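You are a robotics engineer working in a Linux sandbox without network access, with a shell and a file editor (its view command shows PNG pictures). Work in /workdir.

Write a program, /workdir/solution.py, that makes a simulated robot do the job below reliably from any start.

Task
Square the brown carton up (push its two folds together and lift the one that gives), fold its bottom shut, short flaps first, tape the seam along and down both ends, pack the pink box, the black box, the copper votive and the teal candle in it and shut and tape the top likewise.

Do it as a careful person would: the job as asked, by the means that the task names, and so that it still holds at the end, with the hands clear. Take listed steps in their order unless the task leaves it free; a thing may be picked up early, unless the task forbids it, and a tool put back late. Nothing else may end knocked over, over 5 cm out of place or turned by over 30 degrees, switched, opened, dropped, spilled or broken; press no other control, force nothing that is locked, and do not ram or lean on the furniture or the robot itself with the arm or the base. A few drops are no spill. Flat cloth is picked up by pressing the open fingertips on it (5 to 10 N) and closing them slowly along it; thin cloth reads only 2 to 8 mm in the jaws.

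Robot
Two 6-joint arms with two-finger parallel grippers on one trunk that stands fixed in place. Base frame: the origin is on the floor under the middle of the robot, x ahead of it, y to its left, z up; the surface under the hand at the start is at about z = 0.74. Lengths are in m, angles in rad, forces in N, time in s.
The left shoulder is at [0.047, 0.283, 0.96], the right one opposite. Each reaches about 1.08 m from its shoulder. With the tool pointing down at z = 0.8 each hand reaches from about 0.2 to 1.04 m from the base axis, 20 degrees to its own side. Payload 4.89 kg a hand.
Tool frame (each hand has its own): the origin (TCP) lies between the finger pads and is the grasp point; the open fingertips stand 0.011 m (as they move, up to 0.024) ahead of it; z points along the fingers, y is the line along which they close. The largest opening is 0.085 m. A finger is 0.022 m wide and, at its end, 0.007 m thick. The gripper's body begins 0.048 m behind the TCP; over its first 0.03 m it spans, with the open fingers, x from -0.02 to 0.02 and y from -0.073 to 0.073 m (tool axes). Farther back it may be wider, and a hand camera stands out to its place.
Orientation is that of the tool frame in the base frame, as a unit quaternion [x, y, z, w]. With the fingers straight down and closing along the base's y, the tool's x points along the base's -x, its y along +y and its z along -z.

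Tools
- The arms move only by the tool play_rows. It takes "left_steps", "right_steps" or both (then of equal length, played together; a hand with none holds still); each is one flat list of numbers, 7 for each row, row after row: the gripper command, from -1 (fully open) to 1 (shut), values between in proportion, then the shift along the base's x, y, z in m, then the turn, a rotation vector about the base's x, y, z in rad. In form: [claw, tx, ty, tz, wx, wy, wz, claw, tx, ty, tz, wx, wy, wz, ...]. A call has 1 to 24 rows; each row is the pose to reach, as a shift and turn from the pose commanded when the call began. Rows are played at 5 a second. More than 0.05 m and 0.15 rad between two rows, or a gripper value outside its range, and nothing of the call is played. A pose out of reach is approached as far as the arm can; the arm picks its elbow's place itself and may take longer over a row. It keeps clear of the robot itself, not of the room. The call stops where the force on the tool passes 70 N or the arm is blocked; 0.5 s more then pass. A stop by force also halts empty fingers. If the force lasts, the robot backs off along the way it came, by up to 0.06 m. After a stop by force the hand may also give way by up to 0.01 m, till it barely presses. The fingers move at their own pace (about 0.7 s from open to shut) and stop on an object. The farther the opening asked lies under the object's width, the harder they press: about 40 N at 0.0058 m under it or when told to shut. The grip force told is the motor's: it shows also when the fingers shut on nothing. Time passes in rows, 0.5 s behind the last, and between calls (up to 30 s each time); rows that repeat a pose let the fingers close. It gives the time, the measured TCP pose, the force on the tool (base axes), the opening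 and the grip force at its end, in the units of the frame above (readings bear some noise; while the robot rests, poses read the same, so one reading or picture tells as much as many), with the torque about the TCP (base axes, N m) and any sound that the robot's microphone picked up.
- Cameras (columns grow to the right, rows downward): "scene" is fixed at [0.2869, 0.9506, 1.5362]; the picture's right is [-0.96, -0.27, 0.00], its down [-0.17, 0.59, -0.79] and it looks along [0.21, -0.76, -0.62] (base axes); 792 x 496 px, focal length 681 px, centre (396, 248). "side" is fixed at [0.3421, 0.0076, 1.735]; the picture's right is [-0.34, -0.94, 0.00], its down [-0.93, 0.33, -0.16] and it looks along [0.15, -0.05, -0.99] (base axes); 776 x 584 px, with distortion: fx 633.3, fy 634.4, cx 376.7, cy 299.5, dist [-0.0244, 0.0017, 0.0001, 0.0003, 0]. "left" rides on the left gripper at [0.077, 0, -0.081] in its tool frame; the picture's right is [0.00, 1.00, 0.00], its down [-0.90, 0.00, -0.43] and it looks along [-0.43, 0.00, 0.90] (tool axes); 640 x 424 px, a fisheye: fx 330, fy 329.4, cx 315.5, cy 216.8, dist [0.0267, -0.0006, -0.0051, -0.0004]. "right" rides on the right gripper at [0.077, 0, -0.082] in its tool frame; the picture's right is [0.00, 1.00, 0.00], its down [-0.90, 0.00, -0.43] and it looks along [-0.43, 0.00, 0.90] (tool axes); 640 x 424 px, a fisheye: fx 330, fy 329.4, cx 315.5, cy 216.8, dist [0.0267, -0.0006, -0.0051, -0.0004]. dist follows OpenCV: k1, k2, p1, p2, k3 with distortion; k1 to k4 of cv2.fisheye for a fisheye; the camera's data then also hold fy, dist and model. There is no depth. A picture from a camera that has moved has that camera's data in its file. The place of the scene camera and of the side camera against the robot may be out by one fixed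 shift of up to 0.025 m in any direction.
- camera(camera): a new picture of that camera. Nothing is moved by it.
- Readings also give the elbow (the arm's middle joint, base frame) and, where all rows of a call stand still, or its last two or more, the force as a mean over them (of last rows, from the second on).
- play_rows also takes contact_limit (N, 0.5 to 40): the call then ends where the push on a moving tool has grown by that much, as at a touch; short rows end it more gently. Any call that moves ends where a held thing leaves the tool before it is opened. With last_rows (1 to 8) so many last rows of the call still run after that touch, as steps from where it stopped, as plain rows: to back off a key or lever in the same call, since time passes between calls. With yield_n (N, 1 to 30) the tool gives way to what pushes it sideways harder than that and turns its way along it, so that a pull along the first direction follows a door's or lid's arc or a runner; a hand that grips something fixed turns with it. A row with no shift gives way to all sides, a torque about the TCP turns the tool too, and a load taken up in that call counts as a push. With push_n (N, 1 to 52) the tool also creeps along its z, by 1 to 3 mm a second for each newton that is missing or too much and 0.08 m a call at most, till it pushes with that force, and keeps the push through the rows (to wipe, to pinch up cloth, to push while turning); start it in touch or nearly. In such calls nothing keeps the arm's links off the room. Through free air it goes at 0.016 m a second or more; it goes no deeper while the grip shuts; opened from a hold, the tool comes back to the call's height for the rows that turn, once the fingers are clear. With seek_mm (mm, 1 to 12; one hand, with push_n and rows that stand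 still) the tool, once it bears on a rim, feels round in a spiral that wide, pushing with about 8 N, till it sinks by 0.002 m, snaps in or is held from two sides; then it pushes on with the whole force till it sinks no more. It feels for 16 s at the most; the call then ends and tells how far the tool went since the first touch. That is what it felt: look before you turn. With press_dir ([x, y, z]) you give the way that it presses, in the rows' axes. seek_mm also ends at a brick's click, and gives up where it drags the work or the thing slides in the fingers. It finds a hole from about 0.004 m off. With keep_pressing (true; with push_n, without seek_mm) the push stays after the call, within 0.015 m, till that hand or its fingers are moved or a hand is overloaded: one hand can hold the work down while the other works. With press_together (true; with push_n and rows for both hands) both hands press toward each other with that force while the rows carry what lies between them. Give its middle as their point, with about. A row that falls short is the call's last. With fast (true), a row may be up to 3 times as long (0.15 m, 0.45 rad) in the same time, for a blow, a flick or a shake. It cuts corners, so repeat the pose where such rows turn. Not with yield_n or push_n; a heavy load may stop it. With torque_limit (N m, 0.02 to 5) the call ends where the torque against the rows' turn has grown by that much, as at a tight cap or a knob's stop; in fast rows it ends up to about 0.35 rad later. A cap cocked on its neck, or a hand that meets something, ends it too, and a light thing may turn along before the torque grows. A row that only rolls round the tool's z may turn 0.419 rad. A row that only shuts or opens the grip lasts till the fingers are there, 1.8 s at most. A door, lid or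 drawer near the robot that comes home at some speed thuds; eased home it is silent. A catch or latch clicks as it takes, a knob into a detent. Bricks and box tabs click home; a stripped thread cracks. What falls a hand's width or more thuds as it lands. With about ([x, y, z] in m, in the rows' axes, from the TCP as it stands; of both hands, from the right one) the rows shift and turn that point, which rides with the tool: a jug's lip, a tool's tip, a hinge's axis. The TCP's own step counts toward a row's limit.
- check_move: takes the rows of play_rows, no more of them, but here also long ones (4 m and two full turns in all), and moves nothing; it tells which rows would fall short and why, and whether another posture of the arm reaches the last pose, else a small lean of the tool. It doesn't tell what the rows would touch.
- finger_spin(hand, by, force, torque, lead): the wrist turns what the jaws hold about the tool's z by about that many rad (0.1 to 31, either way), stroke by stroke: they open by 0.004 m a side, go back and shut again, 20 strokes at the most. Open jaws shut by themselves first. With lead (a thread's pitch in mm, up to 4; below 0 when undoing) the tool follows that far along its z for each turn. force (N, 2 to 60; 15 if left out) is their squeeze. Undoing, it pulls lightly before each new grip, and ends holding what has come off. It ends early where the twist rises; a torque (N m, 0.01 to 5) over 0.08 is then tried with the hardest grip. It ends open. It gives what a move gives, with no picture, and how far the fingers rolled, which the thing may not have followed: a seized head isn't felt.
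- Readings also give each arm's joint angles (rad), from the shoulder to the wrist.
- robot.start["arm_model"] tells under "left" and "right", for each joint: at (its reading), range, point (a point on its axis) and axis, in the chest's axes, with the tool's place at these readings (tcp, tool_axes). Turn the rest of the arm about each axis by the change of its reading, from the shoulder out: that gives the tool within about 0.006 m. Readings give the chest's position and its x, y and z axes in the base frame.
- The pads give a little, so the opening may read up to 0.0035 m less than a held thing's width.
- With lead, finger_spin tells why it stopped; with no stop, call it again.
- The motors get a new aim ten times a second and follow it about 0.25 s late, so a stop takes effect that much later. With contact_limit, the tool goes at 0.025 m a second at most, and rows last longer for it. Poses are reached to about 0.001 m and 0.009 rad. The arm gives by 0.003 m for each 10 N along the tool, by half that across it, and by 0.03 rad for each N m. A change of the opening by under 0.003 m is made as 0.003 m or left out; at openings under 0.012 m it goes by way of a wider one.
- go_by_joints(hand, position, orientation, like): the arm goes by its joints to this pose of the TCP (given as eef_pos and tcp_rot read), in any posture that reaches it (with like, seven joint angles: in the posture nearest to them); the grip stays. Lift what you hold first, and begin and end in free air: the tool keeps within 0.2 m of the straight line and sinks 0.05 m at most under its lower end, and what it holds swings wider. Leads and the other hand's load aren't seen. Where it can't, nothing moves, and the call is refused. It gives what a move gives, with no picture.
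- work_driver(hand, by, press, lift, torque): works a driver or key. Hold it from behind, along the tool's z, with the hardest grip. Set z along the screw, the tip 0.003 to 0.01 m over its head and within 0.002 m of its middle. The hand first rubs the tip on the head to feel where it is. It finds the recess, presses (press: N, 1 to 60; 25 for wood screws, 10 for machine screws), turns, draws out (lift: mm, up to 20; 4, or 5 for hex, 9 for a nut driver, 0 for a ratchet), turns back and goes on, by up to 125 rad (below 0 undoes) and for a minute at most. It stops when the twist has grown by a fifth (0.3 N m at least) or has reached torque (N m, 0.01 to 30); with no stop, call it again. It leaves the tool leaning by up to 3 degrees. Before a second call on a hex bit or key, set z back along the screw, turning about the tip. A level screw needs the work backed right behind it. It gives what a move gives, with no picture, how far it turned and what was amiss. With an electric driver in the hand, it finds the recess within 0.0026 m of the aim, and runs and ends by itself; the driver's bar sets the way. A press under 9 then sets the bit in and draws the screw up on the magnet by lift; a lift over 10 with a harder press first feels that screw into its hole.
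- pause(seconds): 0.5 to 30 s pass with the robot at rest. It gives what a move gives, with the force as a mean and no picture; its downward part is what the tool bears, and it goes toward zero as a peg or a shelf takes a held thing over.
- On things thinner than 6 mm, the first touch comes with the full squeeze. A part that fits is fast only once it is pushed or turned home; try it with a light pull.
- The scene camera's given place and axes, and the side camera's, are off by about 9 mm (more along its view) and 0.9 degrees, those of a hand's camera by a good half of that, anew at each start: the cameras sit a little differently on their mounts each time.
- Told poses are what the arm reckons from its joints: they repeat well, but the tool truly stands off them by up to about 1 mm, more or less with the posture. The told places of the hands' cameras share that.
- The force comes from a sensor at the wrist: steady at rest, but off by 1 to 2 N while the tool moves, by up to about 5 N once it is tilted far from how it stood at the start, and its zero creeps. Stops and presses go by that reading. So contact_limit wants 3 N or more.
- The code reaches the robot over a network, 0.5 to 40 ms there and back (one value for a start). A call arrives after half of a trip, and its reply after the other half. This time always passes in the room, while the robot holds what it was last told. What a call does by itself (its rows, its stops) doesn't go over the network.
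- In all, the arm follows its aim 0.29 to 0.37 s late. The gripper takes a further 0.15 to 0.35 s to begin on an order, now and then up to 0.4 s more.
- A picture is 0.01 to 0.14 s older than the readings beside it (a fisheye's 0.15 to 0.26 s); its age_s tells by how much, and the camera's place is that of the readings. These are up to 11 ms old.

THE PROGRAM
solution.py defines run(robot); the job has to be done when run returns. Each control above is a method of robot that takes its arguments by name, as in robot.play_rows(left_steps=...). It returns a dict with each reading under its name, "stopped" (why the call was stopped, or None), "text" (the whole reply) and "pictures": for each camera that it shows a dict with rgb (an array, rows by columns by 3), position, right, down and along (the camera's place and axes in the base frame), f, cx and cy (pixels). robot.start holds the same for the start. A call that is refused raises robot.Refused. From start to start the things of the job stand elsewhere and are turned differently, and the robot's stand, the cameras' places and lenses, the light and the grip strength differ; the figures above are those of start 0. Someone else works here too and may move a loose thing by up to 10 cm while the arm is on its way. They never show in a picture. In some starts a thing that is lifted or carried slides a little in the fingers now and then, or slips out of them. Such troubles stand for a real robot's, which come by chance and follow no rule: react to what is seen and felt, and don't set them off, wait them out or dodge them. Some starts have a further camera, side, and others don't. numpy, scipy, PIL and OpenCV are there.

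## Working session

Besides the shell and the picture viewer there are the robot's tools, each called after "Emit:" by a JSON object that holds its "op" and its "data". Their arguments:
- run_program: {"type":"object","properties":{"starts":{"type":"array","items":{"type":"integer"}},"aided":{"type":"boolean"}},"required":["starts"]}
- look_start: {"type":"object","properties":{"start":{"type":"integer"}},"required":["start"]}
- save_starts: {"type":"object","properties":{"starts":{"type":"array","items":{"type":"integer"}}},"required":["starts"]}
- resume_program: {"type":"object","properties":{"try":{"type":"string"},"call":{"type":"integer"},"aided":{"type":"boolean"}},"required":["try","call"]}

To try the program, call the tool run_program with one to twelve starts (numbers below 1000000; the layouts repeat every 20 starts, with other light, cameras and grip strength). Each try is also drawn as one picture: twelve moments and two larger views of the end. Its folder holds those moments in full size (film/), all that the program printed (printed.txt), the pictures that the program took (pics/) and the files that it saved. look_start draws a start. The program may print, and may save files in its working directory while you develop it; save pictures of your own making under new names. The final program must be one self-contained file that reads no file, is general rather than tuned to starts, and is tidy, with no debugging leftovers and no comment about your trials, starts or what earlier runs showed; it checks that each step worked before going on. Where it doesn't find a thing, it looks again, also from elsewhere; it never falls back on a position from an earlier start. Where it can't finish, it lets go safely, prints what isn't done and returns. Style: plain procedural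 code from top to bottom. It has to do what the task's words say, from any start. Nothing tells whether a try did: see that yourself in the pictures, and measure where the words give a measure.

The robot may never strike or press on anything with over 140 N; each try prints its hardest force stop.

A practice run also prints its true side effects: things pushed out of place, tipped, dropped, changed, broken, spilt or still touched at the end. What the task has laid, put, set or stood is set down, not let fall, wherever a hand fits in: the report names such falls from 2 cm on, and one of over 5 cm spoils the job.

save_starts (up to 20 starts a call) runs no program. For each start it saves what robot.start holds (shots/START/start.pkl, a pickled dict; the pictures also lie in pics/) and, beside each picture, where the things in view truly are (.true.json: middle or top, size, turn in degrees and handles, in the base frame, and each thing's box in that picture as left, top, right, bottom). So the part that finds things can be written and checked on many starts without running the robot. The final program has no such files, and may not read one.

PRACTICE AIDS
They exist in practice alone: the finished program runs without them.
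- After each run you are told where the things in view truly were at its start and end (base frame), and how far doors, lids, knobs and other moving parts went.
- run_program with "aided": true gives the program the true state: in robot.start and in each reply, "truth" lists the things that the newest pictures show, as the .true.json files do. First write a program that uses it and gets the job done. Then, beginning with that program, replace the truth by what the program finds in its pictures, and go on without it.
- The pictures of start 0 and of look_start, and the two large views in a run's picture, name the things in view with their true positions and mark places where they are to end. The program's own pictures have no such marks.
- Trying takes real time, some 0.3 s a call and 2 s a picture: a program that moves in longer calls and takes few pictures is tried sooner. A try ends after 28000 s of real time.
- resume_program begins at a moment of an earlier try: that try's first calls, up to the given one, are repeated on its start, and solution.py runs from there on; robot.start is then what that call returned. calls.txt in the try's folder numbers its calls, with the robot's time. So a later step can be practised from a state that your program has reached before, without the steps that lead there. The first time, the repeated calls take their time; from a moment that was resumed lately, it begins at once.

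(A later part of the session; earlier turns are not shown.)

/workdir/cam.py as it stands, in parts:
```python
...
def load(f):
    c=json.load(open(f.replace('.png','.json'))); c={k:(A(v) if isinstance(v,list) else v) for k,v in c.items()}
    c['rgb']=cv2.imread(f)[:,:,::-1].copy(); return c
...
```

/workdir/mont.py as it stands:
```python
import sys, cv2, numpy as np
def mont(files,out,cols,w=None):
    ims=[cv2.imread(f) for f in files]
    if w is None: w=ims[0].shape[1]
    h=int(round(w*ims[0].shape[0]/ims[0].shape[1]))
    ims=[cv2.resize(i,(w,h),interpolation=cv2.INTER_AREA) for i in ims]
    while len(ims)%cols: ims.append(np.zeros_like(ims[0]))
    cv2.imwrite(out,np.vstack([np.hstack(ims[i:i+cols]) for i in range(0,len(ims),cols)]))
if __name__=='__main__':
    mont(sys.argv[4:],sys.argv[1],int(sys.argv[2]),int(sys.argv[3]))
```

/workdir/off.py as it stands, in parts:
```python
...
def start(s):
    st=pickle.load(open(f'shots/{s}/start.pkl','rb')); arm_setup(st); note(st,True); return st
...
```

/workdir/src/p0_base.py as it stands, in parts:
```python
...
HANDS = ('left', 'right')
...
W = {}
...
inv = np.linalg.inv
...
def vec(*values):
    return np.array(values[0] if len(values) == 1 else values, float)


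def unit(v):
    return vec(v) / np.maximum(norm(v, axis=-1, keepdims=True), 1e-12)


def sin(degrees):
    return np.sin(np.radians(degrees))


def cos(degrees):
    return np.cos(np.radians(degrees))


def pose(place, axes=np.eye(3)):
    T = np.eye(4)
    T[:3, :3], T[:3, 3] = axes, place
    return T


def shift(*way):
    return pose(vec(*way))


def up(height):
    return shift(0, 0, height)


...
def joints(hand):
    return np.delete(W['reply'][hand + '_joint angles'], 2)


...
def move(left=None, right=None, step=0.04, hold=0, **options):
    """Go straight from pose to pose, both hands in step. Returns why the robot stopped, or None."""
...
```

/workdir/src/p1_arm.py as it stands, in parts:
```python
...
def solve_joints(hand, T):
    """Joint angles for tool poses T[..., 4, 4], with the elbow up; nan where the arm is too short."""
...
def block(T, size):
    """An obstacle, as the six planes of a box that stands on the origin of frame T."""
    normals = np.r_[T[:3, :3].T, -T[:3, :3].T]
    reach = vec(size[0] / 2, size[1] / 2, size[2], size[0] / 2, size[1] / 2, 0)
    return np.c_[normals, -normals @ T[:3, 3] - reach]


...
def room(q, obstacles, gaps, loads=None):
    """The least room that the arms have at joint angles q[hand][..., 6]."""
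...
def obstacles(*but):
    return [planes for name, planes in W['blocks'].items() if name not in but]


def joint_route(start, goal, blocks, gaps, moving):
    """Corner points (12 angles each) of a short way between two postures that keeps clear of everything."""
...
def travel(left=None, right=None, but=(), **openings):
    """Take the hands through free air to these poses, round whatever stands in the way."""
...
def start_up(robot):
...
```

```bash
cd /workdir && cat > src/x_survey.py <<'E'
def camera_pose(picture):
    return pose(picture['position'], Rotation.from_matrix(np.c_[picture['right'], picture['down'], picture['along']]).as_matrix())


def viewpoint(hand, eye, target, toward):
    along = unit(vec(target) - eye)
    down = unit(toward - along * (toward @ along))
    return pose(eye, np.c_[np.cross(down, along), down, along]) @ inv(W['mount'][hand])


SURVEY = {'left': [((0.38, 0.35, 1.3), (0.62, 0.35), 0), ((0.55, 0.24, 1.26), (0.6, -0.1), -75), ((0.55, 0.42, 1.28), (0.65, 0.55), 70), ((0.66, 0.25, 1.24), (0.66, 0.2), 0)],
          'right': [((0.32, -0.18, 1.3), (0.55, -0.15), 0), ((0.5, -0.25, 1.36), (0.6, -0.42), -70), ((0.55, -0.14, 1.26), (0.6, 0.18), 75), ((0.64, -0.12, 1.24), (0.64, -0.1), 0)]}


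def survey_poses(k):
    return [viewpoint(hand, eye, (*target, W['table']), vec(cos(yaw), sin(yaw), 0)) for hand in HANDS for eye, target, yaw in [SURVEY[hand][k]]]


def run(robot):
    import pickle
    start_up(robot)
    W['mount'] = {hand: inv(W['at'][hand]) @ camera_pose(robot.start['pictures'][hand]) for hand in HANDS}
    move(*[up(1.13 - W['aim'][hand][2, 3]) @ W['aim'][hand] for hand in HANDS])
    W['blocks']['unknown'] = block(shift(0.9, 0, 0), (1.3, 2, 1.05))
    out = []
    for k in range(4):
        travel(*survey_poses(k))
        for hand in HANDS:
            r = robot.camera(camera=hand)
            p = r['pictures'][hand]
            out.append(dict({a: b for a, b in p.items() if a != 'rgb'}, hand=hand, at=dict(W['at']), truth=r.get('truth')))
    pickle.dump(out, open('views.pkl', 'wb'))
E
cat > t1.py <<'E'
import pickle,time
exec(open('src/p0_base.py').read()+open('src/p1_arm.py').read()+open('src/x_survey.py').read())
class R: pass
r=R(); r.start=pickle.load(open(f'shots/0/start.pkl','rb')); start_up(r); robot=r
W['mount'] = {hand: inv(W['at'][hand]) @ camera_pose(robot.start['pictures'][hand]) for hand in HANDS}
W['blocks']['unknown'] = block(shift(0.9, 0, 0), (1.3, 2, 1.05))
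g={'left':.085,'right':.085}; q0=np.r_[joints('left'),joints('right')]
for k in range(4):
    T=survey_poses(k); q={h:solve_joints(h,t) for h,t in zip(HANDS,T)}
    print([np.degrees(v).round() for v in q.values()],[t[:3,3].round(2) for t in T],room(q,obstacles(),g))
    q1=np.r_[q['left'],q['right']]; t=time.time(); c=joint_route(q0,q1,obstacles(),g,np.ones(12)); print(np.abs(c-np.linspace(q0,q1,4)).max(),time.time()-t); q0=q1
E
python3 t1.py; cat src/p0_base.py src/p1_arm.py src/x_survey.py > solution.py
```

```text
[array([ -9., -13.,  90.,  75.,  90.,  -9.]), array([ 15., -12.,  90.,  75.,  86.,  15.])] [array([0.45, 0.35, 1.22]), array([ 0.39, -0.18,  1.21])] 0.09200000000000003
0.0 0.0036504268646240234
[array([ 10.,   8.,  75.,  82.,  81., -64.]), array([-7., -3., 74., 71., 81., 62.])] [array([0.57, 0.15, 1.19]), array([ 0.53, -0.31,  1.27])] 0.09200000000000003
0.0 0.002981901168823242
[array([-26.,   2.,  81.,  80.,  80.,  43.]), array([ 20.,  15.,  66.,  82.,  83., -54.])] [array([0.58, 0.48, 1.19]), array([ 0.57, -0.06,  1.19])] 0.06148811323577799
0.0 0.002737760543823242
[array([ 2., 41., 32., 48., 84., -1.]), array([12., 47., 22., 44., 83., 10.])] [array([0.69, 0.24, 1.13]), array([ 0.67, -0.12,  1.13])] 0.012623649049868228
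0.0 0.0028426647186279297
```

```bash
cd /workdir && sed -i 's/((0.66, 0.25, 1.24), (0.66, 0.2), 0)/((0.56, 0.25, 1.23), (0.56, 0.2), 0)/; s/((0.64, -0.12, 1.24), (0.64, -0.1), 0)/((0.54, -0.14, 1.23), (0.54, -0.12), 0)/' src/x_survey.py && python3 t1.py; cat src/p0_base.py src/p1_arm.py src/x_survey.py > solution.py
```

```text
[array([ -9., -13.,  90.,  75.,  90.,  -9.]), array([ 15., -12.,  90.,  75.,  86.,  15.])] [array([0.45, 0.35, 1.22]), array([ 0.39, -0.18,  1.21])] 0.09200000000000003
0.0 0.003863811492919922
[array([ 10.,   8.,  75.,  82.,  81., -64.]), array([-7., -3., 74., 71., 81., 62.])] [array([0.57, 0.15, 1.19]), array([ 0.53, -0.31,  1.27])] 0.09200000000000003
0.0 0.003325223922729492
[array([-26.,   2.,  81.,  80.,  80.,  43.]), array([ 20.,  15.,  66.,  82.,  83., -54.])] [array([0.58, 0.48, 1.19]), array([ 0.57, -0.06,  1.19])] 0.06148811323577799
0.0 0.0029840469360351562
[array([ 2., 23., 63., 60., 84., -0.]), array([13., 26., 59., 60., 82., 10.])] [array([0.59, 0.24, 1.12]), array([ 0.57, -0.14,  1.12])] 0.05584186111914214
0.0 0.003013134002685547
```

Emit:
{"op": "run_program", "data": {"starts": [0,1,2,3,4,5,6,7,8,9], "aided": true}}

```text
start 0: the program ran to its end; ended at 16 s after 13 calls; force stops 0; side effects: none; picture: runs/022_start0/film.png
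truly, at the start (base frame, m): brown carton middle [0.545, 0.16, 0.742], turned -90.0 degrees; pink box middle [0.465, -0.274, 0.763], turned 117.0 degrees; brown carton inside top [0.5, 0.16, 0.823], turned -90.0 degrees; black box middle [0.645, -0.255, 0.757], turned 0.0 degrees; copper votive middle [0.512, -0.15, 0.771], turned 135.0 degrees; teal candle middle [0.559, -0.283, 0.773], turned 24.0 degrees; brown carton left top flap middle [0.632, 0.185, 0.748], turned to 0.0 degrees (shut 90.0, open 0.0); brown carton front top flap middle [0.636, 0.16, 0.742], turned to 0.0 degrees (shut 90.0, open 0.0); brown carton left wall middle [0.545, 0.185, 0.748], turned to 2.0 degrees (shut 90.0, open 0.0); red tape gun middle [0.549, 0.374, 0.769], turned 10.0 degrees; carton leaflet middle [0.884, 0.08, 0.873], turned -90.0 degrees; brown carton left bottom flap middle [0.458, 0.185, 0.748], turned to 0.0 degrees (shut 90.0, open 0.0); brown carton back top flap middle [0.636, 0.0, 0.751], turned to 0.0 degrees (shut 90.0, open 0.0); brown carton front bottom flap middle [0.454, 0.16, 0.742], turned to 0.0 degrees (shut 90.0, open 0.0); brown carton back wall middle [0.545, 0.0, 0.751], turned to 178.0 degrees (shut 90.0, open 0.0); brown carton right top flap middle [0.632, -0.025, 0.745], turned to -0.0 degrees (shut 90.0, open 0.0)
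truly, at the end (base frame, m): brown carton middle [0.545, 0.16, 0.742], turned -90.0 degrees; pink box middle [0.465, -0.274, 0.763], turned 117.0 degrees; brown carton inside top [0.5, 0.16, 0.823], turned -90.0 degrees; black box middle [0.645, -0.255, 0.757], turned 0.0 degrees; copper votive middle [0.512, -0.15, 0.771], turned 135.0 degrees; teal candle middle [0.559, -0.283, 0.773], turned 24.0 degrees; brown carton left top flap middle [0.632, 0.185, 0.748], turned to 0.0 degrees (shut 90.0, open 0.0); brown carton left wall middle [0.545, 0.185, 0.748], turned to 2.0 degrees (shut 90.0, open 0.0); red tape gun middle [0.549, 0.374, 0.769], turned 10.0 degrees; brown carton front top flap middle [0.636, 0.16, 0.742], turned to 0.0 degrees (shut 90.0, open 0.0); brown carton back wall middle [0.545, 0.0, 0.751], turned to 178.0 degrees (shut 90.0, open 0.0); brown carton back top flap middle [0.636, 0.0, 0.751], turned to 0.0 degrees (shut 90.0, open 0.0); brown carton left bottom flap middle [0.458, 0.185, 0.748], turned to 0.0 degrees (shut 90.0, open 0.0); brown carton back bottom flap middle [0.454, 0.0, 0.751], turned to 0.0 degrees (shut 90.0, open 0.0); brown carton front bottom flap middle [0.454, 0.16, 0.742], turned to 0.0 degrees (shut 90.0, open 0.0); video lamp switch middle [0.8, -0.502, 1.033], slid to 0.008 (shut 0.0, open 0.008)
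truly, parts that move: brown carton left top flap turns from 90 (shut) to 0 (open) degrees: 0 at the start, 0 to 0 on the way, 0 at the end; brown carton front top flap turns from 90 (shut) to 0 (open) degrees: 0 at the start, 0 to 0 on the way, 0 at the end; brown carton left wall turns from 90 (shut) to 0 (open) degrees: 2 at the start, 2 to 2 on the way, 2 at the end; brown carton left bottom flap turns from 90 (shut) to 0 (open) degrees: 0 at the start, 0 to 0 on the way, 0 at the end; brown carton back top flap turns from 90 (shut) to 0 (open) degrees: 0 at the start, 0 to 0 on the way, 0 at the end; brown carton front bottom flap turns from 90 (shut) to 0 (open) degrees: 0 at the start, 0 to 0 on the way, 0 at the end; brown carton back wall turns from 90 (shut) to 0 (open) degrees: 178 at the start, 178 to 178 on the way, 178 at the end; brown carton right top flap turns from 90 (shut) to 0 (open) degrees: -0 at the start, -0 to -0 on the way, -0 at the end

start 1: the program ran to its end; ended at 16 s after 13 calls; force stops 0; side effects: none; picture: runs/022_start1/film.png
truly, at the start (base frame, m): brown carton middle [0.616, 0.249, 0.742], turned -100.0 degrees; pink box middle [0.548, -0.093, 0.763], turned -123.0 degrees; brown carton inside top [0.572, 0.257, 0.823], turned -100.0 degrees; black box middle [0.68, -0.137, 0.757], turned -122.0 degrees; copper votive middle [0.75, -0.015, 0.771], turned 84.0 degrees; teal candle middle [0.431, -0.127, 0.773], turned 147.0 degrees; red tape gun middle [0.607, 0.477, 0.769], turned 10.0 degrees; brown carton left top flap middle [0.707, 0.259, 0.748], turned to 0.0 degrees (shut 90.0, open 0.0); brown carton left wall middle [0.621, 0.274, 0.748], turned to 2.0 degrees (shut 90.0, open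 0.0); brown carton front top flap middle [0.706, 0.234, 0.742], turned to 0.0 degrees (shut 90.0, open 0.0); carton leaflet middle [0.897, 0.217, 0.873], turned -92.0 degrees; brown carton left bottom flap middle [0.534, 0.289, 0.748], turned to 0.0 degrees (shut 90.0, open 0.0); brown carton front bottom flap middle [0.526, 0.265, 0.742], turned to 0.0 degrees (shut 90.0, open 0.0); video lamp switch middle [0.8, -0.402, 1.033], slid to 0.008 (shut 0.0, open 0.008); brown carton back wall middle [0.589, 0.092, 0.751], turned to 178.0 degrees (shut 90.0, open 0.0); brown carton right bottom flap middle [0.498, 0.082, 0.745], turned to -0.0 degrees (shut 90.0, open 0.0)
truly, at the end (base frame, m): brown carton middle [0.616, 0.249, 0.742], turned -100.0 degrees; pink box middle [0.548, -0.093, 0.763], turned -123.0 degrees; brown carton inside top [0.572, 0.257, 0.823], turned -100.0 degrees; black box middle [0.68, -0.137, 0.757], turned -122.0 degrees; copper votive middle [0.75, -0.015, 0.771], turned 84.0 degrees; teal candle middle [0.431, -0.127, 0.773], turned 147.0 degrees; video lamp switch middle [0.8, -0.402, 1.033], slid to 0.008 (shut 0.0, open 0.008); brown carton left wall middle [0.621, 0.274, 0.748], turned to 2.0 degrees (shut 90.0, open 0.0); brown carton left bottom flap middle [0.534, 0.289, 0.748], turned to 0.0 degrees (shut 90.0, open 0.0); brown carton front bottom flap middle [0.526, 0.265, 0.742], turned to 0.0 degrees (shut 90.0, open 0.0); brown carton left top flap middle [0.707, 0.259, 0.748], turned to 0.0 degrees (shut 90.0, open 0.0); brown carton front top flap middle [0.706, 0.234, 0.742], turned to 0.0 degrees (shut 90.0, open 0.0); brown carton back wall middle [0.589, 0.092, 0.751], turned to 178.0 degrees (shut 90.0, open 0.0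); brown carton back bottom flap middle [0.499, 0.108, 0.751], turned to 0.0 degrees (shut 90.0, open 0.0); brown carton back top flap middle [0.679, 0.076, 0.751], turned to 0.0 degrees (shut 90.0, open 0.0); brown carton right bottom flap middle [0.498, 0.082, 0.745], turned to -0.0 degrees (shut 90.0, open 0.0)
truly, parts that move: brown carton left top flap turns from 90 (shut) to 0 (open) degrees: 0 at the start, 0 to 0 on the way, 0 at the end; brown carton left wall turns from 90 (shut) to 0 (open) degrees: 2 at the start, 2 to 2 on the way, 2 at the end; brown carton front top flap turns from 90 (shut) to 0 (open) degrees: 0 at the start, 0 to 0 on the way, 0 at the end; brown carton left bottom flap turns from 90 (shut) to 0 (open) degrees: 0 at the start, 0 to 0 on the way, 0 at the end; brown carton front bottom flap turns from 90 (shut) to 0 (open) degrees: 0 at the start, 0 to 0 on the way, 0 at the end; video lamp switch slides from 0 (shut) to 8 (open) mm: 8 at the start, 8 to 8 on the way, 8 at the end; brown carton back wall turns from 90 (shut) to 0 (open) degrees: 178 at the start, 178 to 178 on the way, 178 at the end; brown carton right bottom flap turns from 90 (shut) to 0 (open) degrees: -0 at the start, -0 to -0 on the way, -0 at the end

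start 2: the program ran to its end; ended at 15 s after 13 calls; force stops 0; side effects: none; picture: runs/022_start2/film.png
truly, at the start (base frame, m): brown carton middle [0.486, 0.236, 0.742], turned -76.0 degrees; pink box middle [0.396, -0.12, 0.763], turned -102.0 degrees; brown carton inside top [0.443, 0.225, 0.823], turned -76.0 degrees; black box middle [0.608, -0.044, 0.757], turned 19.0 degrees; copper votive middle [0.309, -0.079, 0.771], turned 149.0 degrees; teal candle middle [0.306, -0.25, 0.773], turned 167.0 degrees; red tape gun middle [0.473, 0.454, 0.769], turned 3.0 degrees; brown carton right wall middle [0.531, 0.056, 0.745], turned to 2.0 degrees (shut 90.0, open 0.0); brown carton left top flap middle [0.565, 0.281, 0.748], turned to 0.0 degrees (shut 90.0, open 0.0); brown carton back wall middle [0.525, 0.081, 0.751], turned to 178.0 degrees (shut 90.0, open 0.0); brown carton right bottom flap middle [0.446, 0.035, 0.745], turned to -0.0 degrees (shut 90.0, open 0.0); brown carton back bottom flap middle [0.436, 0.058, 0.751], turned to 0.0 degrees (shut 90.0, open 0.0); brown carton right top flap middle [0.616, 0.078, 0.745], turned to -0.0 degrees (shut 90.0, open 0.0); brown carton back top flap middle [0.613, 0.103, 0.751], turned to 0.0 degrees (shut 90.0, open 0.0); carton leaflet middle [0.82, 0.023, 0.873], turned -88.0 degrees; brown carton front top flap middle [0.575, 0.258, 0.742], turned to 0.0 degrees (shut 90.0, open 0.0)
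truly, at the end (base frame, m): pink box middle [0.396, -0.12, 0.763], turned -102.0 degrees; brown carton inside top [0.443, 0.225, 0.823], turned -76.0 degrees; black box middle [0.608, -0.044, 0.757], turned 19.0 degrees; copper votive middle [0.309, -0.079, 0.771], turned 149.0 degrees; teal candle middle [0.306, -0.25, 0.773], turned 167.0 degrees; video lamp switch middle [0.7, -0.452, 1.033], slid to 0.008 (shut 0.0, open 0.008); brown carton left top flap middle [0.565, 0.281, 0.748], turned to 0.0 degrees (shut 90.0, open 0.0); brown carton front top flap middle [0.575, 0.258, 0.742], turned to 0.0 degrees (shut 90.0, open 0.0); brown carton left wall middle [0.48, 0.26, 0.748], turned to 2.0 degrees (shut 90.0, open 0.0); brown carton back top flap middle [0.613, 0.103, 0.751], turned to 0.0 degrees (shut 90.0, open 0.0); brown carton back wall middle [0.525, 0.081, 0.751], turned to 178.0 degrees (shut 90.0, open 0.0); brown carton right top flap middle [0.616, 0.078, 0.745], turned to -0.0 degrees (shut 90.0, open 0.0); carton leaflet middle [0.82, 0.023, 0.873], turned -88.0 degrees; brown carton left bottom flap middle [0.395, 0.239, 0.748], turned to 0.0 degrees (shut 90.0, open 0.0); brown carton right wall middle [0.531, 0.056, 0.745], turned to 2.0 degrees (shut 90.0, open 0.0); red tape gun middle [0.473, 0.454, 0.769], turned 3.0 degrees
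truly, parts that move: brown carton right wall turns from 90 (shut) to 0 (open) degrees: 2 at the start, 2 to 2 on the way, 2 at the end; brown carton left top flap turns from 90 (shut) to 0 (open) degrees: 0 at the start, 0 to 0 on the way, 0 at the end; brown carton back wall turns from 90 (shut) to 0 (open) degrees: 178 at the start, 178 to 178 on the way, 178 at the end; brown carton right bottom flap turns from 90 (shut) to 0 (open) degrees: -0 at the start, -0 to -0 on the way, -0 at the end; brown carton back bottom flap turns from 90 (shut) to 0 (open) degrees: 0 at the start, 0 to 0 on the way, 0 at the end; brown carton right top flap turns from 90 (shut) to 0 (open) degrees: -0 at the start, -0 to -0 on the way, -0 at the end; brown carton back top flap turns from 90 (shut) to 0 (open) degrees: 0 at the start, 0 to 0 on the way, 0 at the end; brown carton front top flap turns from 90 (shut) to 0 (open) degrees: 0 at the start, 0 to 0 on the way, 0 at the end

start 3: the program ran to its end; ended at 15 s after 13 calls; force stops 0; side effects: none; picture: runs/022_start3/film.png
truly, at the start (base frame, m): brown carton middle [0.78, 0.169, 0.742], turned -106.0 degrees; pink box middle [0.733, -0.266, 0.763], turned -21.0 degrees; brown carton inside top [0.737, 0.182, 0.823], turned -106.0 degrees; black box middle [0.557, -0.133, 0.757], turned 46.0 degrees; copper votive middle [0.558, 0.082, 0.771], turned 176.0 degrees; teal candle middle [0.467, 0.052, 0.773], turned 100.0 degrees; video lamp switch middle [0.529, -0.461, 1.033], slid to 0.008 (shut 0.0, open 0.008); brown carton left bottom flap middle [0.703, 0.218, 0.748], turned to 0.0 degrees (shut 90.0, open 0.0); brown carton front bottom flap middle [0.692, 0.195, 0.742],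 turned to 0.0 degrees (shut 90.0, open 0.0); brown carton left wall middle [0.787, 0.193, 0.748], turned to 2.0 degrees (shut 90.0, open 0.0); brown carton back bottom flap middle [0.647, 0.042, 0.751], turned to 0.0 degrees (shut 90.0, open 0.0); brown carton back wall middle [0.735, 0.016, 0.751], turned to 178.0 degrees (shut 90.0, open 0.0)
truly, at the end (base frame, m): brown carton middle [0.78, 0.169, 0.742], turned -106.0 degrees; pink box middle [0.733, -0.266, 0.763], turned -21.0 degrees; brown carton inside top [0.737, 0.182, 0.823], turned -106.0 degrees; black box middle [0.557, -0.133, 0.757], turned 46.0 degrees; copper votive middle [0.558, 0.082, 0.771], turned 176.0 degrees; teal candle middle [0.467, 0.052, 0.773], turned 100.0 degrees; video lamp switch middle [0.529, -0.461, 1.033], slid to 0.008 (shut 0.0, open 0.008); brown carton left bottom flap middle [0.703, 0.218, 0.748], turned to 0.0 degrees (shut 90.0, open 0.0); brown carton front bottom flap middle [0.692, 0.195, 0.742], turned to 0.0 degrees (shut 90.0, open 0.0); brown carton back bottom flap middle [0.647, 0.042, 0.751], turned to 0.0 degrees (shut 90.0, open 0.0); brown carton left wall middle [0.787, 0.193, 0.748], turned to 2.0 degrees (shut 90.0, open 0.0); brown carton back wall middle [0.735, 0.016, 0.751], turned to 178.0 degrees (shut 90.0, open 0.0)
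truly, parts that move: video lamp switch slides from 0 (shut) to 8 (open) mm: 8 at the start, 8 to 8 on the way, 8 at the end; brown carton left bottom flap turns from 90 (shut) to 0 (open) degrees: 0 at the start, 0 to 0 on the way, 0 at the end; brown carton front bottom flap turns from 90 (shut) to 0 (open) degrees: 0 at the start, 0 to 0 on the way, 0 at the end; brown carton left wall turns from 90 (shut) to 0 (open) degrees: 2 at the start, 2 to 2 on the way, 2 at the end; brown carton back bottom flap turns from 90 (shut) to 0 (open) degrees: 0 at the start, 0 to 0 on the way, 0 at the end; brown carton back wall turns from 90 (shut) to 0 (open) degrees: 178 at the start, 178 to 178 on the way, 178 at the end

start 4: the program ran to its end; ended at 16 s after 13 calls; force stops 0; side effects: none; picture: runs/022_start4/film.png
truly, at the start (base frame, m): brown carton middle [0.347, 0.143, 0.742], turned -63.0 degrees; pink box middle [0.253, -0.196, 0.763], turned -48.0 degrees; brown carton inside top [0.307, 0.123, 0.823], turned -63.0 degrees; black box middle [0.567, -0.193, 0.757], turned -139.0 degrees; copper votive middle [0.433, -0.25, 0.771], turned -37.0 degrees; teal candle middle [0.347, -0.245, 0.773], turned 101.0 degrees; carton leaflet middle [0.743, 0.009, 0.873], turned -91.0 degrees; video lamp switch middle [0.65, -0.502, 1.033], slid to 0.008 (shut 0.0, open 0.008); brown carton front top flap middle [0.428, 0.185, 0.742], turned to 0.0 degrees (shut 90.0, open 0.0); brown carton left top flap middle [0.413, 0.205, 0.748], turned to 0.0 degrees (shut 90.0, open 0.0); red tape gun middle [0.436, 0.416, 0.769], turned 11.0 degrees; brown carton back top flap middle [0.501, 0.042, 0.751], turned to 0.0 degrees (shut 90.0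, open 0.0); brown carton right top flap middle [0.509, 0.018, 0.745], turned to -0.0 degrees (shut 90.0, open 0.0); brown carton left wall middle [0.335, 0.166, 0.748], turned to 2.0 degrees (shut 90.0, open 0.0); brown carton right wall middle [0.431, -0.022, 0.745], turned to 2.0 degrees (shut 90.0, open 0.0); brown carton back wall middle [0.419, 0.001, 0.751], turned to 178.0 degrees (shut 90.0, open 0.0)
truly, at the end (base frame, m): pink box middle [0.253, -0.196, 0.763], turned -48.0 degrees; brown carton inside top [0.307, 0.123, 0.823], turned -63.0 degrees; black box middle [0.567, -0.193, 0.757], turned -139.0 degrees; copper votive middle [0.433, -0.25, 0.771], turned -37.0 degrees; teal candle middle [0.347, -0.245, 0.773], turned 101.0 degrees; carton leaflet middle [0.743, 0.009, 0.873], turned -91.0 degrees; video lamp switch middle [0.65, -0.502, 1.033], slid to 0.008 (shut 0.0, open 0.008); brown carton left top flap middle [0.413, 0.205, 0.748], turned to 0.0 degrees (shut 90.0, open 0.0); brown carton back top flap middle [0.501, 0.042, 0.751], turned to 0.0 degrees (shut 90.0, open 0.0); brown carton front top flap middle [0.428, 0.185, 0.742], turned to 0.0 degrees (shut 90.0, open 0.0); red tape gun middle [0.436, 0.416, 0.769], turned 11.0 degrees; brown carton back wall middle [0.419, 0.001, 0.751], turned to 178.0 degrees (shut 90.0, open 0.0)
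truly, parts that move: video lamp switch slides from 0 (shut) to 8 (open) mm: 8 at the start, 8 to 8 on the way, 8 at the end; brown carton front top flap turns from 90 (shut) to 0 (open) degrees: 0 at the start, 0 to 0 on the way, 0 at the end; brown carton left top flap turns from 90 (shut) to 0 (open) degrees: 0 at the start, 0 to 0 on the way, 0 at the end; brown carton back top flap turns from 90 (shut) to 0 (open) degrees: 0 at the start, 0 to 0 on the way, 0 at the end; brown carton right top flap turns from 90 (shut) to 0 (open) degrees: -0 at the start, -0 to -0 on the way, -0 at the end; brown carton left wall turns from 90 (shut) to 0 (open) degrees: 2 at the start, 2 to 2 on the way, 2 at the end; brown carton right wall turns from 90 (shut) to 0 (open) degrees: 2 at the start, 2 to 2 on the way, 2 at the end; brown carton back wall turns from 90 (shut) to 0 (open) degrees: 178 at the start, 178 to 178 on the way, 178 at the end

start 5: the program ran to its end; ended at 16 s after 13 calls; force stops 0; side effects: none; picture: runs/022_start5/film.png
truly, at the start (base frame, m): brown carton middle [0.495, 0.26, 0.742], turned -90.0 degrees; pink box middle [0.611, -0.085, 0.763], turned -166.0 degrees; brown carton inside top [0.45, 0.26, 0.823], turned -90.0 degrees; black box middle [0.465, -0.051, 0.757], turned 179.0 degrees; copper votive middle [0.5, -0.142, 0.771], turned -64.0 degrees; teal candle middle [0.411, -0.194, 0.773], turned -132.0 degrees; red tape gun middle [0.499, 0.474, 0.769], turned 10.0 degrees; video lamp switch middle [0.75, -0.402, 1.033], slid to 0.008 (shut 0.0, open 0.008); brown carton left top flap middle [0.582, 0.285, 0.748], turned to 0.0 degrees (shut 90.0, open 0.0); brown carton right top flap middle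 [0.582, 0.075, 0.745], turned to -0.0 degrees (shut 90.0, open 0.0); brown carton left wall middle [0.495, 0.285, 0.748], turned to 2.0 degrees (shut 90.0, open 0.0); brown carton right wall middle [0.495, 0.075, 0.745], turned to 2.0 degrees (shut 90.0, open 0.0); brown carton back top flap middle [0.586, 0.1, 0.751], turned to 0.0 degrees (shut 90.0, open 0.0); brown carton front top flap middle [0.586, 0.26, 0.742], turned to 0.0 degrees (shut 90.0, open 0.0); brown carton back wall middle [0.495, 0.1, 0.751], turned to 178.0 degrees (shut 90.0, open 0.0); brown carton left bottom flap middle [0.408, 0.285, 0.748], turned to 0.0 degrees (shut 90.0, open 0.0)
truly, at the end (base frame, m): pink box middle [0.611, -0.085, 0.763], turned -166.0 degrees; brown carton inside top [0.45, 0.26, 0.823], turned -90.0 degrees; black box middle [0.465, -0.051, 0.757], turned 179.0 degrees; copper votive middle [0.5, -0.142, 0.771], turned -64.0 degrees; teal candle middle [0.411, -0.194, 0.773], turned -132.0 degrees; video lamp switch middle [0.75, -0.402, 1.033], slid to 0.008 (shut 0.0, open 0.008); brown carton left top flap middle [0.582, 0.285, 0.748], turned to 0.0 degrees (shut 90.0, open 0.0); brown carton front top flap middle [0.586, 0.26, 0.742], turned to 0.0 degrees (shut 90.0, open 0.0); carton leaflet middle [0.834, 0.18, 0.873], turned -90.0 degrees; brown carton left wall middle [0.495, 0.285, 0.748], turned to 2.0 degrees (shut 90.0, open 0.0); brown carton back top flap middle [0.586, 0.1, 0.751], turned to 0.0 degrees (shut 90.0, open 0.0); brown carton back wall middle [0.495, 0.1, 0.751], turned to 178.0 degrees (shut 90.0, open 0.0); brown carton left bottom flap middle [0.408, 0.285, 0.748], turned to 0.0 degrees (shut 90.0, open 0.0); brown carton front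 bottom flap middle [0.404, 0.26, 0.742], turned to 0.0 degrees (shut 90.0, open 0.0); red tape gun middle [0.499, 0.474, 0.769], turned 10.0 degrees; brown carton back bottom flap middle [0.404, 0.1, 0.751], turned to 0.0 degrees (shut 90.0, open 0.0)
truly, parts that move: video lamp switch slides from 0 (shut) to 8 (open) mm: 8 at the start, 8 to 8 on the way, 8 at the end; brown carton left top flap turns from 90 (shut) to 0 (open) degrees: 0 at the start, 0 to 0 on the way, 0 at the end; brown carton right top flap turns from 90 (shut) to 0 (open) degrees: -0 at the start, -0 to -0 on the way, -0 at the end; brown carton left wall turns from 90 (shut) to 0 (open) degrees: 2 at the start, 2 to 2 on the way, 2 at the end; brown carton right wall turns from 90 (shut) to 0 (open) degrees: 2 at the start, 2 to 2 on the way, 2 at the end; brown carton back top flap turns from 90 (shut) to 0 (open) degrees: 0 at the start, 0 to 0 on the way, 0 at the end; brown carton front top flap turns from 90 (shut) to 0 (open) degrees: 0 at the start, 0 to 0 on the way, 0 at the end; brown carton back wall turns from 90 (shut) to 0 (open) degrees: 178 at the start, 178 to 178 on the way, 178 at the end

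start 6: the program ran to its end; ended at 16 s after 13 calls; force stops 0; side effects: none; picture: runs/022_start6/film.png
truly, at the start (base frame, m): brown carton middle [0.48, 0.146, 0.742], turned -82.0 degrees; pink box middle [0.304, -0.066, 0.763], turned -15.0 degrees; brown carton inside top [0.436, 0.14, 0.823], turned -82.0 degrees; black box middle [0.707, -0.158, 0.757], turned -140.0 degrees; copper votive middle [0.47, -0.175, 0.771], turned -53.0 degrees; teal candle middle [0.388, -0.171, 0.773], turned 112.0 degrees; carton leaflet middle [0.755, 0.272, 0.873], turned -95.0 degrees; brown carton right wall middle [0.507, -0.037, 0.745], turned to 2.0 degrees (shut 90.0, open 0.0); brown carton back wall middle [0.503, -0.012, 0.751], turned to 178.0 degrees (shut 90.0, open 0.0); brown carton back top flap middle [0.593, 0.001, 0.751], turned to 0.0 degrees (shut 90.0, open 0.0); brown carton right bottom flap middle [0.42, -0.049, 0.745], turned to -0.0 degrees (shut 90.0, open 0.0); brown carton back bottom flap middle [0.413, -0.025, 0.751], turned to 0.0 degrees (shut 90.0, open 0.0); brown carton left top flap middle [0.563, 0.183, 0.748], turned to 0.0 degrees (shut 90.0, open 0.0); red tape gun middle [0.457, 0.502, 0.769], turned -2.0 degrees; brown carton front top flap middle [0.571, 0.159, 0.742], turned to 0.0 degrees (shut 90.0, open 0.0); video lamp middle [0.641, -0.5, 0.513], turned 90.0 degrees
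truly, at the end (base frame, m): pink box middle [0.304, -0.066, 0.763], turned -15.0 degrees; brown carton inside top [0.436, 0.14, 0.823], turned -82.0 degrees; black box middle [0.707, -0.158, 0.757], turned -140.0 degrees; copper votive middle [0.47, -0.175, 0.771], turned -53.0 degrees; teal candle middle [0.388, -0.171, 0.773], turned 112.0 degrees; video lamp switch middle [0.7, -0.402, 1.033], slid to 0.008 (shut 0.0, open 0.008); carton leaflet middle [0.755, 0.272, 0.873], turned -95.0 degrees; brown carton left top flap middle [0.563, 0.183, 0.748], turned to 0.0 degrees (shut 90.0, open 0.0); brown carton front top flap middle [0.571, 0.159, 0.742], turned to 0.0 degrees (shut 90.0, open 0.0); brown carton back top flap middle [0.593, 0.001, 0.751], turned to 0.0 degrees (shut 90.0, open 0.0); brown carton back wall middle [0.503, -0.012, 0.751], turned to 178.0 degrees (shut 90.0, open 0.0); brown carton left wall middle [0.477, 0.171, 0.748], turned to 2.0 degrees (shut 90.0, open 0.0); brown carton back bottom flap middle [0.413, -0.025, 0.751], turned to 0.0 degrees (shut 90.0, open 0.0); brown carton left bottom flap middle [0.39, 0.159, 0.748], turned to 0.0 degrees (shut 90.0, open 0.0); brown carton front bottom flap middle [0.39, 0.133, 0.742], turned to 0.0 degrees (shut 90.0, open 0.0)
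truly, parts that move: brown carton right wall turns from 90 (shut) to 0 (open) degrees: 2 at the start, 2 to 2 on the way, 2 at the end; brown carton back wall turns from 90 (shut) to 0 (open) degrees: 178 at the start, 178 to 178 on the way, 178 at the end; brown carton back top flap turns from 90 (shut) to 0 (open) degrees: 0 at the start, 0 to 0 on the way, 0 at the end; brown carton right bottom flap turns from 90 (shut) to 0 (open) degrees: -0 at the start, -0 to -0 on the way, -0 at the end; brown carton back bottom flap turns from 90 (shut) to 0 (open) degrees: 0 at the start, 0 to 0 on the way, 0 at the end; brown carton left top flap turns from 90 (shut) to 0 (open) degrees: 0 at the start, 0 to 0 on the way, 0 at the end; brown carton front top flap turns from 90 (shut) to 0 (open) degrees: 0 at the start, 0 to 0 on the way, 0 at the end; brown carton left wall turns from 90 (shut) to 0 (open) degrees: 2 at the start, 2 to 2 on the way, 2 at the end

start 7: the program ran to its end; ended at 16 s after 13 calls; force stops 0; side effects: none; picture: runs/022_start7/film.png
truly, at the start (base frame, m): brown carton middle [0.518, 0.171, 0.742], turned -82.0 degrees; pink box middle [0.69, -0.16, 0.763], turned 61.0 degrees; brown carton inside top [0.474, 0.165, 0.823], turned -82.0 degrees; black box middle [0.519, -0.198, 0.757], turned 173.0 degrees; copper votive middle [0.383, -0.11, 0.771], turned -23.0 degrees; teal candle middle [0.543, -0.12, 0.773], turned 170.0 degrees; video lamp switch middle [0.75, -0.452, 1.033], slid to 0.008 (shut 0.0, open 0.008); red tape gun middle [0.525, 0.44, 0.769], turned 17.0 degrees; brown carton left top flap middle [0.601, 0.208, 0.748], turned to 0.0 degrees (shut 90.0, open 0.0); brown carton right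 top flap middle [0.631, 0.0, 0.745], turned to -0.0 degrees (shut 90.0, open 0.0); brown carton left wall middle [0.514, 0.196, 0.748], turned to 2.0 degrees (shut 90.0, open 0.0); brown carton front top flap middle [0.608, 0.184, 0.742], turned to 0.0 degrees (shut 90.0, open 0.0); brown carton back top flap middle [0.631, 0.026, 0.751], turned to 0.0 degrees (shut 90.0, open 0.0); brown carton back wall middle [0.54, 0.013, 0.751], turned to 178.0 degrees (shut 90.0, open 0.0); brown carton right bottom flap middle [0.457, -0.024, 0.745], turned to -0.0 degrees (shut 90.0, open 0.0); carton leaflet middle [0.841, 0.169, 0.873], turned -99.0 degrees
truly, at the end (base frame, m): brown carton middle [0.518, 0.171, 0.742], turned -82.0 degrees; pink box middle [0.69, -0.16, 0.763], turned 61.0 degrees; brown carton inside top [0.474, 0.165, 0.823], turned -82.0 degrees; black box middle [0.519, -0.198, 0.757], turned 173.0 degrees; copper votive middle [0.383, -0.11, 0.771], turned -23.0 degrees; teal candle middle [0.543, -0.12, 0.773], turned 170.0 degrees; video lamp switch middle [0.75, -0.452, 1.033], slid to 0.008 (shut 0.0, open 0.008); brown carton left top flap middle [0.601, 0.208, 0.748], turned to 0.0 degrees (shut 90.0, open 0.0); brown carton left wall middle [0.514, 0.196, 0.748], turned to 2.0 degrees (shut 90.0, open 0.0); brown carton front top flap middle [0.608, 0.184, 0.742], turned to 0.0 degrees (shut 90.0, open 0.0); carton leaflet middle [0.841, 0.169, 0.873], turned -99.0 degrees; brown carton back wall middle [0.54, 0.013, 0.751], turned to 178.0 degrees (shut 90.0, open 0.0); brown carton back top flap middle [0.631, 0.026, 0.751], turned to 0.0 degrees (shut 90.0, open 0.0); brown carton left bottom flap middle [0.428, 0.184, 0.748], turned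 to 0.0 degrees (shut 90.0, open 0.0); brown carton back bottom flap middle [0.45, 0.0, 0.751], turned to 0.0 degrees (shut 90.0, open 0.0); red tape gun middle [0.525, 0.44, 0.769], turned 17.0 degrees
truly, parts that move: video lamp switch slides from 0 (shut) to 8 (open) mm: 8 at the start, 8 to 8 on the way, 8 at the end; brown carton left top flap turns from 90 (shut) to 0 (open) degrees: 0 at the start, 0 to 0 on the way, 0 at the end; brown carton right top flap turns from 90 (shut) to 0 (open) degrees: -0 at the start, -0 to -0 on the way, -0 at the end; brown carton left wall turns from 90 (shut) to 0 (open) degrees: 2 at the start, 2 to 2 on the way, 2 at the end; brown carton front top flap turns from 90 (shut) to 0 (open) degrees: 0 at the start, 0 to 0 on the way, 0 at the end; brown carton back top flap turns from 90 (shut) to 0 (open) degrees: 0 at the start, 0 to 0 on the way, 0 at the end; brown carton back wall turns from 90 (shut) to 0 (open) degrees: 178 at the start, 178 to 178 on the way, 178 at the end; brown carton right bottom flap turns from 90 (shut) to 0 (open) degrees: -0 at the start, -0 to -0 on the way, -0 at the end

start 8: the program ran to its end; ended at 15 s after 13 calls; force stops 0; side effects: none; picture: runs/022_start8/film.png
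truly, at the start (base frame, m): brown carton middle [0.445, 0.21, 0.742], turned -90.0 degrees; pink box middle [0.531, -0.113, 0.763], turned 18.0 degrees; brown carton inside top [0.4, 0.21, 0.823], turned -90.0 degrees; black box middle [0.521, -0.215, 0.757], turned -92.0 degrees; copper votive middle [0.287, -0.189, 0.771], turned 3.0 degrees; teal candle middle [0.637, -0.169, 0.773], turned -4.0 degrees; video lamp switch middle [0.7, -0.452, 1.033], slid to 0.008 (shut 0.0, open 0.008); red tape gun middle [0.449, 0.424, 0.769], turned 10.0 degrees; brown carton left top flap middle [0.532, 0.235, 0.748], turned to 0.0 degrees (shut 90.0, open 0.0); brown carton left wall middle [0.445, 0.235, 0.748], turned to 2.0 degrees (shut 90.0, open 0.0); brown carton back top flap middle [0.536, 0.05, 0.751], turned to 0.0 degrees (shut 90.0, open 0.0); brown carton front top flap middle [0.536, 0.21, 0.742], turned to 0.0 degrees (shut 90.0, open 0.0); brown carton right wall middle [0.445, 0.025, 0.745], turned to 2.0 degrees (shut 90.0, open 0.0); brown carton left bottom flap middle [0.358, 0.235, 0.748], turned to 0.0 degrees (shut 90.0, open 0.0); brown carton back wall middle [0.445, 0.05, 0.751], turned to 178.0 degrees (shut 90.0, open 0.0); brown carton front bottom flap middle [0.354, 0.21, 0.742], turned to 0.0 degrees (shut 90.0, open 0.0)
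truly, at the end (base frame, m): brown carton middle [0.445, 0.21, 0.742], turned -90.0 degrees; pink box middle [0.531, -0.113, 0.763], turned 18.0 degrees; brown carton inside top [0.4, 0.21, 0.823], turned -90.0 degrees; black box middle [0.521, -0.215, 0.757], turned -92.0 degrees; copper votive middle [0.287, -0.189, 0.771], turned 3.0 degrees; teal candle middle [0.637, -0.169, 0.773], turned -4.0 degrees; video lamp switch middle [0.7, -0.452, 1.033], slid to 0.008 (shut 0.0, open 0.008); carton leaflet middle [0.784, 0.13, 0.873], turned -90.0 degrees; brown carton left top flap middle [0.532, 0.235, 0.748], turned to 0.0 degrees (shut 90.0, open 0.0); brown carton front top flap middle [0.536, 0.21, 0.742], turned to 0.0 degrees (shut 90.0, open 0.0); brown carton left wall middle [0.445, 0.235, 0.748], turned to 2.0 degrees (shut 90.0, open 0.0); brown carton back top flap middle [0.536, 0.05, 0.751], turned to 0.0 degrees (shut 90.0, open 0.0); red tape gun middle [0.449, 0.424, 0.769], turned 10.0 degrees; brown carton back wall middle [0.445, 0.05, 0.751], turned to 178.0 degrees (shut 90.0, open 0.0); brown carton left bottom flap middle [0.358, 0.235, 0.748], turned to 0.0 degrees (shut 90.0, open 0.0)
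truly, parts that move: video lamp switch slides from 0 (shut) to 8 (open) mm: 8 at the start, 8 to 8 on the way, 8 at the end; brown carton left top flap turns from 90 (shut) to 0 (open) degrees: 0 at the start, 0 to 0 on the way, 0 at the end; brown carton left wall turns from 90 (shut) to 0 (open) degrees: 2 at the start, 2 to 2 on the way, 2 at the end; brown carton back top flap turns from 90 (shut) to 0 (open) degrees: 0 at the start, 0 to 0 on the way, 0 at the end; brown carton front top flap turns from 90 (shut) to 0 (open) degrees: 0 at the start, 0 to 0 on the way, 0 at the end; brown carton right wall turns from 90 (shut) to 0 (open) degrees: 2 at the start, 2 to 2 on the way, 2 at the end; brown carton left bottom flap turns from 90 (shut) to 0 (open) degrees: 0 at the start, 0 to 0 on the way, 0 at the end; brown carton back wall turns from 90 (shut) to 0 (open) degrees: 178 at the start, 178 to 178 on the way, 178 at the end

start 9: the program ran to its end; ended at 16 s after 13 calls; force stops 0; side effects: none; picture: runs/022_start9/film.png
truly, at the start (base frame, m): brown carton middle [0.751, 0.094, 0.742], turned -131.0 degrees; pink box middle [0.447, -0.234, 0.763], turned 43.0 degrees; brown carton inside top [0.717, 0.124, 0.823], turned -131.0 degrees; black box middle [0.359, -0.173, 0.757], turned 36.0 degrees; copper votive middle [0.423, -0.068, 0.771], turned -89.0 degrees; teal candle middle [0.382, 0.084, 0.773], turned -75.0 degrees; carton leaflet middle [0.744, -0.262, 0.873], turned -139.0 degrees; brown carton left bottom flap middle [0.701, 0.171, 0.748], turned to 0.0 degrees (shut 90.0, open 0.0); brown carton front bottom flap middle [0.682, 0.154, 0.742], turned to 0.0 degrees (shut 90.0, open 0.0); brown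 carton back bottom flap middle [0.577, 0.034, 0.751], turned to 0.0 degrees (shut 90.0, open 0.0); brown carton right wall middle [0.629, -0.046, 0.745], turned to 2.0 degrees (shut 90.0, open 0.0); brown carton back wall middle [0.646, -0.026, 0.751], turned to 178.0 degrees (shut 90.0, open 0.0); brown carton right bottom flap middle [0.563, 0.012, 0.745], turned to -0.0 degrees (shut 90.0, open 0.0); brown carton back top flap middle [0.715, -0.086, 0.751], turned to 0.0 degrees (shut 90.0, open 0.0); brown carton left wall middle [0.767, 0.113, 0.748], turned to 2.0 degrees (shut 90.0, open 0.0); red tape gun middle [0.87, 0.254, 0.769], turned -45.0 degrees
truly, at the end (base frame, m): brown carton middle [0.751, 0.094, 0.742], turned -131.0 degrees; pink box middle [0.447, -0.234, 0.763], turned 43.0 degrees; brown carton inside top [0.717, 0.124, 0.823], turned -131.0 degrees; black box middle [0.359, -0.173, 0.757], turned 36.0 degrees; copper votive middle [0.423, -0.068, 0.771], turned -89.0 degrees; teal candle middle [0.382, 0.084, 0.773], turned -75.0 degrees; carton leaflet middle [0.744, -0.262, 0.873], turned -139.0 degrees; brown carton back wall middle [0.646, -0.026, 0.751], turned to 178.0 degrees (shut 90.0, open 0.0); brown carton left bottom flap middle [0.701, 0.171, 0.748], turned to 0.0 degrees (shut 90.0, open 0.0); brown carton back top flap middle [0.715, -0.086, 0.751], turned to 0.0 degrees (shut 90.0, open 0.0); brown carton front bottom flap middle [0.682, 0.154, 0.742], turned to 0.0 degrees (shut 90.0, open 0.0); brown carton back bottom flap middle [0.577, 0.034, 0.751], turned to 0.0 degrees (shut 90.0, open 0.0); brown carton left wall middle [0.767, 0.113, 0.748], turned to 2.0 degrees (shut 90.0, open 0.0); video lamp switch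 middle [0.387, -0.532, 1.033], slid to 0.008 (shut 0.0, open 0.008)
truly, parts that move: brown carton left bottom flap turns from 90 (shut) to 0 (open) degrees: 0 at the start, 0 to 0 on the way, 0 at the end; brown carton front bottom flap turns from 90 (shut) to 0 (open) degrees: 0 at the start, 0 to 0 on the way, 0 at the end; brown carton back bottom flap turns from 90 (shut) to 0 (open) degrees: 0 at the start, 0 to 0 on the way, 0 at the end; brown carton right wall turns from 90 (shut) to 0 (open) degrees: 2 at the start, 2 to 2 on the way, 2 at the end; brown carton back wall turns from 90 (shut) to 0 (open) degrees: 178 at the start, 178 to 178 on the way, 178 at the end; brown carton right bottom flap turns from 90 (shut) to 0 (open) degrees: -0 at the start, -0 to -0 on the way, -0 at the end; brown carton back top flap turns from 90 (shut) to 0 (open) degrees: 0 at the start, 0 to 0 on the way, 0 at the end; brown carton left wall turns from 90 (shut) to 0 (open) degrees: 2 at the start, 2 to 2 on the way, 2 at the end
```

```bash
cd /workdir; ls runs; ls runs/022*/ runs/022*/pics
```

```text
002_start0
003_start0
004_start0
005_start0
006_start0
007_start0
008_start0
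009_start0
010_start0
011_start0
012_start0
013_start0
014_start0
015_start0
016_start0
017_start0
018_start0
019_start0
020_start0
021_start0
022_start0
022_start1
022_start2
022_start3
022_start4
022_start5
022_start6
022_start7
022_start8
022_start9
runs/022_start0/:
calls.txt
film
film.png
pics
printed.txt
solution.py
views.pkl

runs/022_start0/pics:
000_left.json
000_left.png
000_right.json
000_right.png
000_scene.json
000_scene.png
000_side.json
000_side.png
003_left.json
003_left.png
004_right.json
004_right.png
007_left.json
007_left.png
008_right.json
008_right.png
011_left.json
011_left.png
012_right.json
012_right.png
014_left.json
014_left.png
015_right.json
015_right.png

runs/022_start1/:
calls.txt
film
film.png
pics
printed.txt
solution.py
views.pkl

runs/022_start1/pics:
000_left.json
000_left.png
000_right.json
000_right.png
000_scene.json
000_scene.png
000_side.json
000_side.png
003_left.json
003_left.png
004_right.json
004_right.png
007_left.json
007_left.png
008_right.json
008_right.png
011_left.json
011_left.png
012_right.json
012_right.png
014_left.json
014_left.png
015_right.json
015_right.png

runs/022_start2/:
calls.txt
film
film.png
pics
printed.txt
solution.py
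views.pkl

runs/022_start2/pics:
000_left.json
000_left.png
000_right.json
000_right.png
000_scene.json
000_scene.png
000_side.json
000_side.png
003_left.json
003_left.png
004_right.json
004_right.png
007_left.json
007_left.png
008_right.json
008_right.png
011_left.json
011_left.png
012_right.json
012_right.png
014_left.json
014_left.png
015_right.json
015_right.png

runs/022_start3/:
calls.txt
film
film.png
pics
printed.txt
solution.py
views.pkl

runs/022_start3/pics:
000_left.json
000_left.png
000_right.json
000_right.png
000_scene.json
000_scene.png
000_side.json
000_side.png
003_left.json
003_left.png
004_right.json
004_right.png
007_left.json
007_left.png
008_right.json
008_right.png
011_left.json
011_left.png
012_right.json
012_right.png
014_left.json
014_left.png
015_right.json
015_right.png

runs/022_start4/:
calls.txt
film
film.png
pics
printed.txt
solution.py
views.pkl

runs/022_start4/pics:
000_left.json
000_left.png
000_right.json
000_right.png
000_scene.json
000_scene.png
000_side.json
000_side.png
003_left.json
003_left.png
004_right.json
004_right.png
007_left.json
007_left.png
008_right.json
008_right.png
011_left.json
011_left.png
012_right.json
012_right.png
014_left.json
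014_left.png
015_right.json
015_right.png

runs/022_start5/:
calls.txt
film
film.png
pics
printed.txt
solution.py
views.pkl

runs/022_start5/pics:
000_left.json
000_left.png
000_right.json
000_right.png
000_scene.json
000_scene.png
000_side.json
000_side.png
003_left.json
003_left.png
004_right.json
004_right.png
007_left.json
007_left.png
008_right.json
008_right.png
011_left.json
011_left.png
012_right.json
012_right.png
014_left.json
014_left.png
015_right.json
015_right.png

runs/022_start6/:
calls.txt
film
film.png
pics
printed.txt
solution.py
views.pkl

runs/022_start6/pics:
000_left.json
000_left.png
000_right.json
000_right.png
000_scene.json
000_scene.png
000_side.json
000_side.png
003_left.json
003_left.png
004_right.json
004_right.png
007_left.json
007_left.png
008_right.json
008_right.png
011_left.json
011_left.png
012_right.json
012_right.png
014_left.json
014_left.png
015_right.json
015_right.png

runs/022_start7/:
calls.txt
film
film.png
pics
printed.txt
solution.py
views.pkl

runs/022_start7/pics:
000_left.json
000_left.png
000_right.json
000_right.png
000_scene.json
000_scene.png
000_side.json
000_side.png
003_left.json
003_left.png
004_right.json
004_right.png
007_left.json
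007_left.png
008_right.json
008_right.png
011_left.json
011_left.png
012_right.json
012_right.png
014_left.json
014_left.png
015_right.json
015_right.png

runs/022_start8/:
calls.txt
film
film.png
pics
printed.txt
solution.py
views.pkl

runs/022_start8/pics:
000_left.json
000_left.png
000_right.json
000_right.png
000_scene.json
000_scene.png
000_side.json
000_side.png
003_left.json
003_left.png
004_right.json
004_right.png
007_left.json
007_left.png
008_right.json
008_right.png
011_left.json
011_left.png
012_right.json
012_right.png
014_left.json
014_left.png
015_right.json
015_right.png

runs/022_start9/:
calls.txt
film
film.png
pics
printed.txt
solution.py
views.pkl

runs/022_start9/pics:
000_left.json
000_left.png
000_right.json
000_right.png
000_scene.json
000_scene.png
000_side.json
000_side.png
003_left.json
003_left.png
004_right.json
004_right.png
007_left.json
007_left.png
008_right.json
008_right.png
011_left.json
011_left.png
012_right.json
012_right.png
014_left.json
014_left.png
015_right.json
015_right.png
```

```bash
cd /workdir && python3 mont.py v/a.png 4 480 $(for s in 0 4 9; do for h in left right; do ls runs/022_start$s/pics/0[01][1-9]_$h.png; done; done)
```

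```text
(no output)
```

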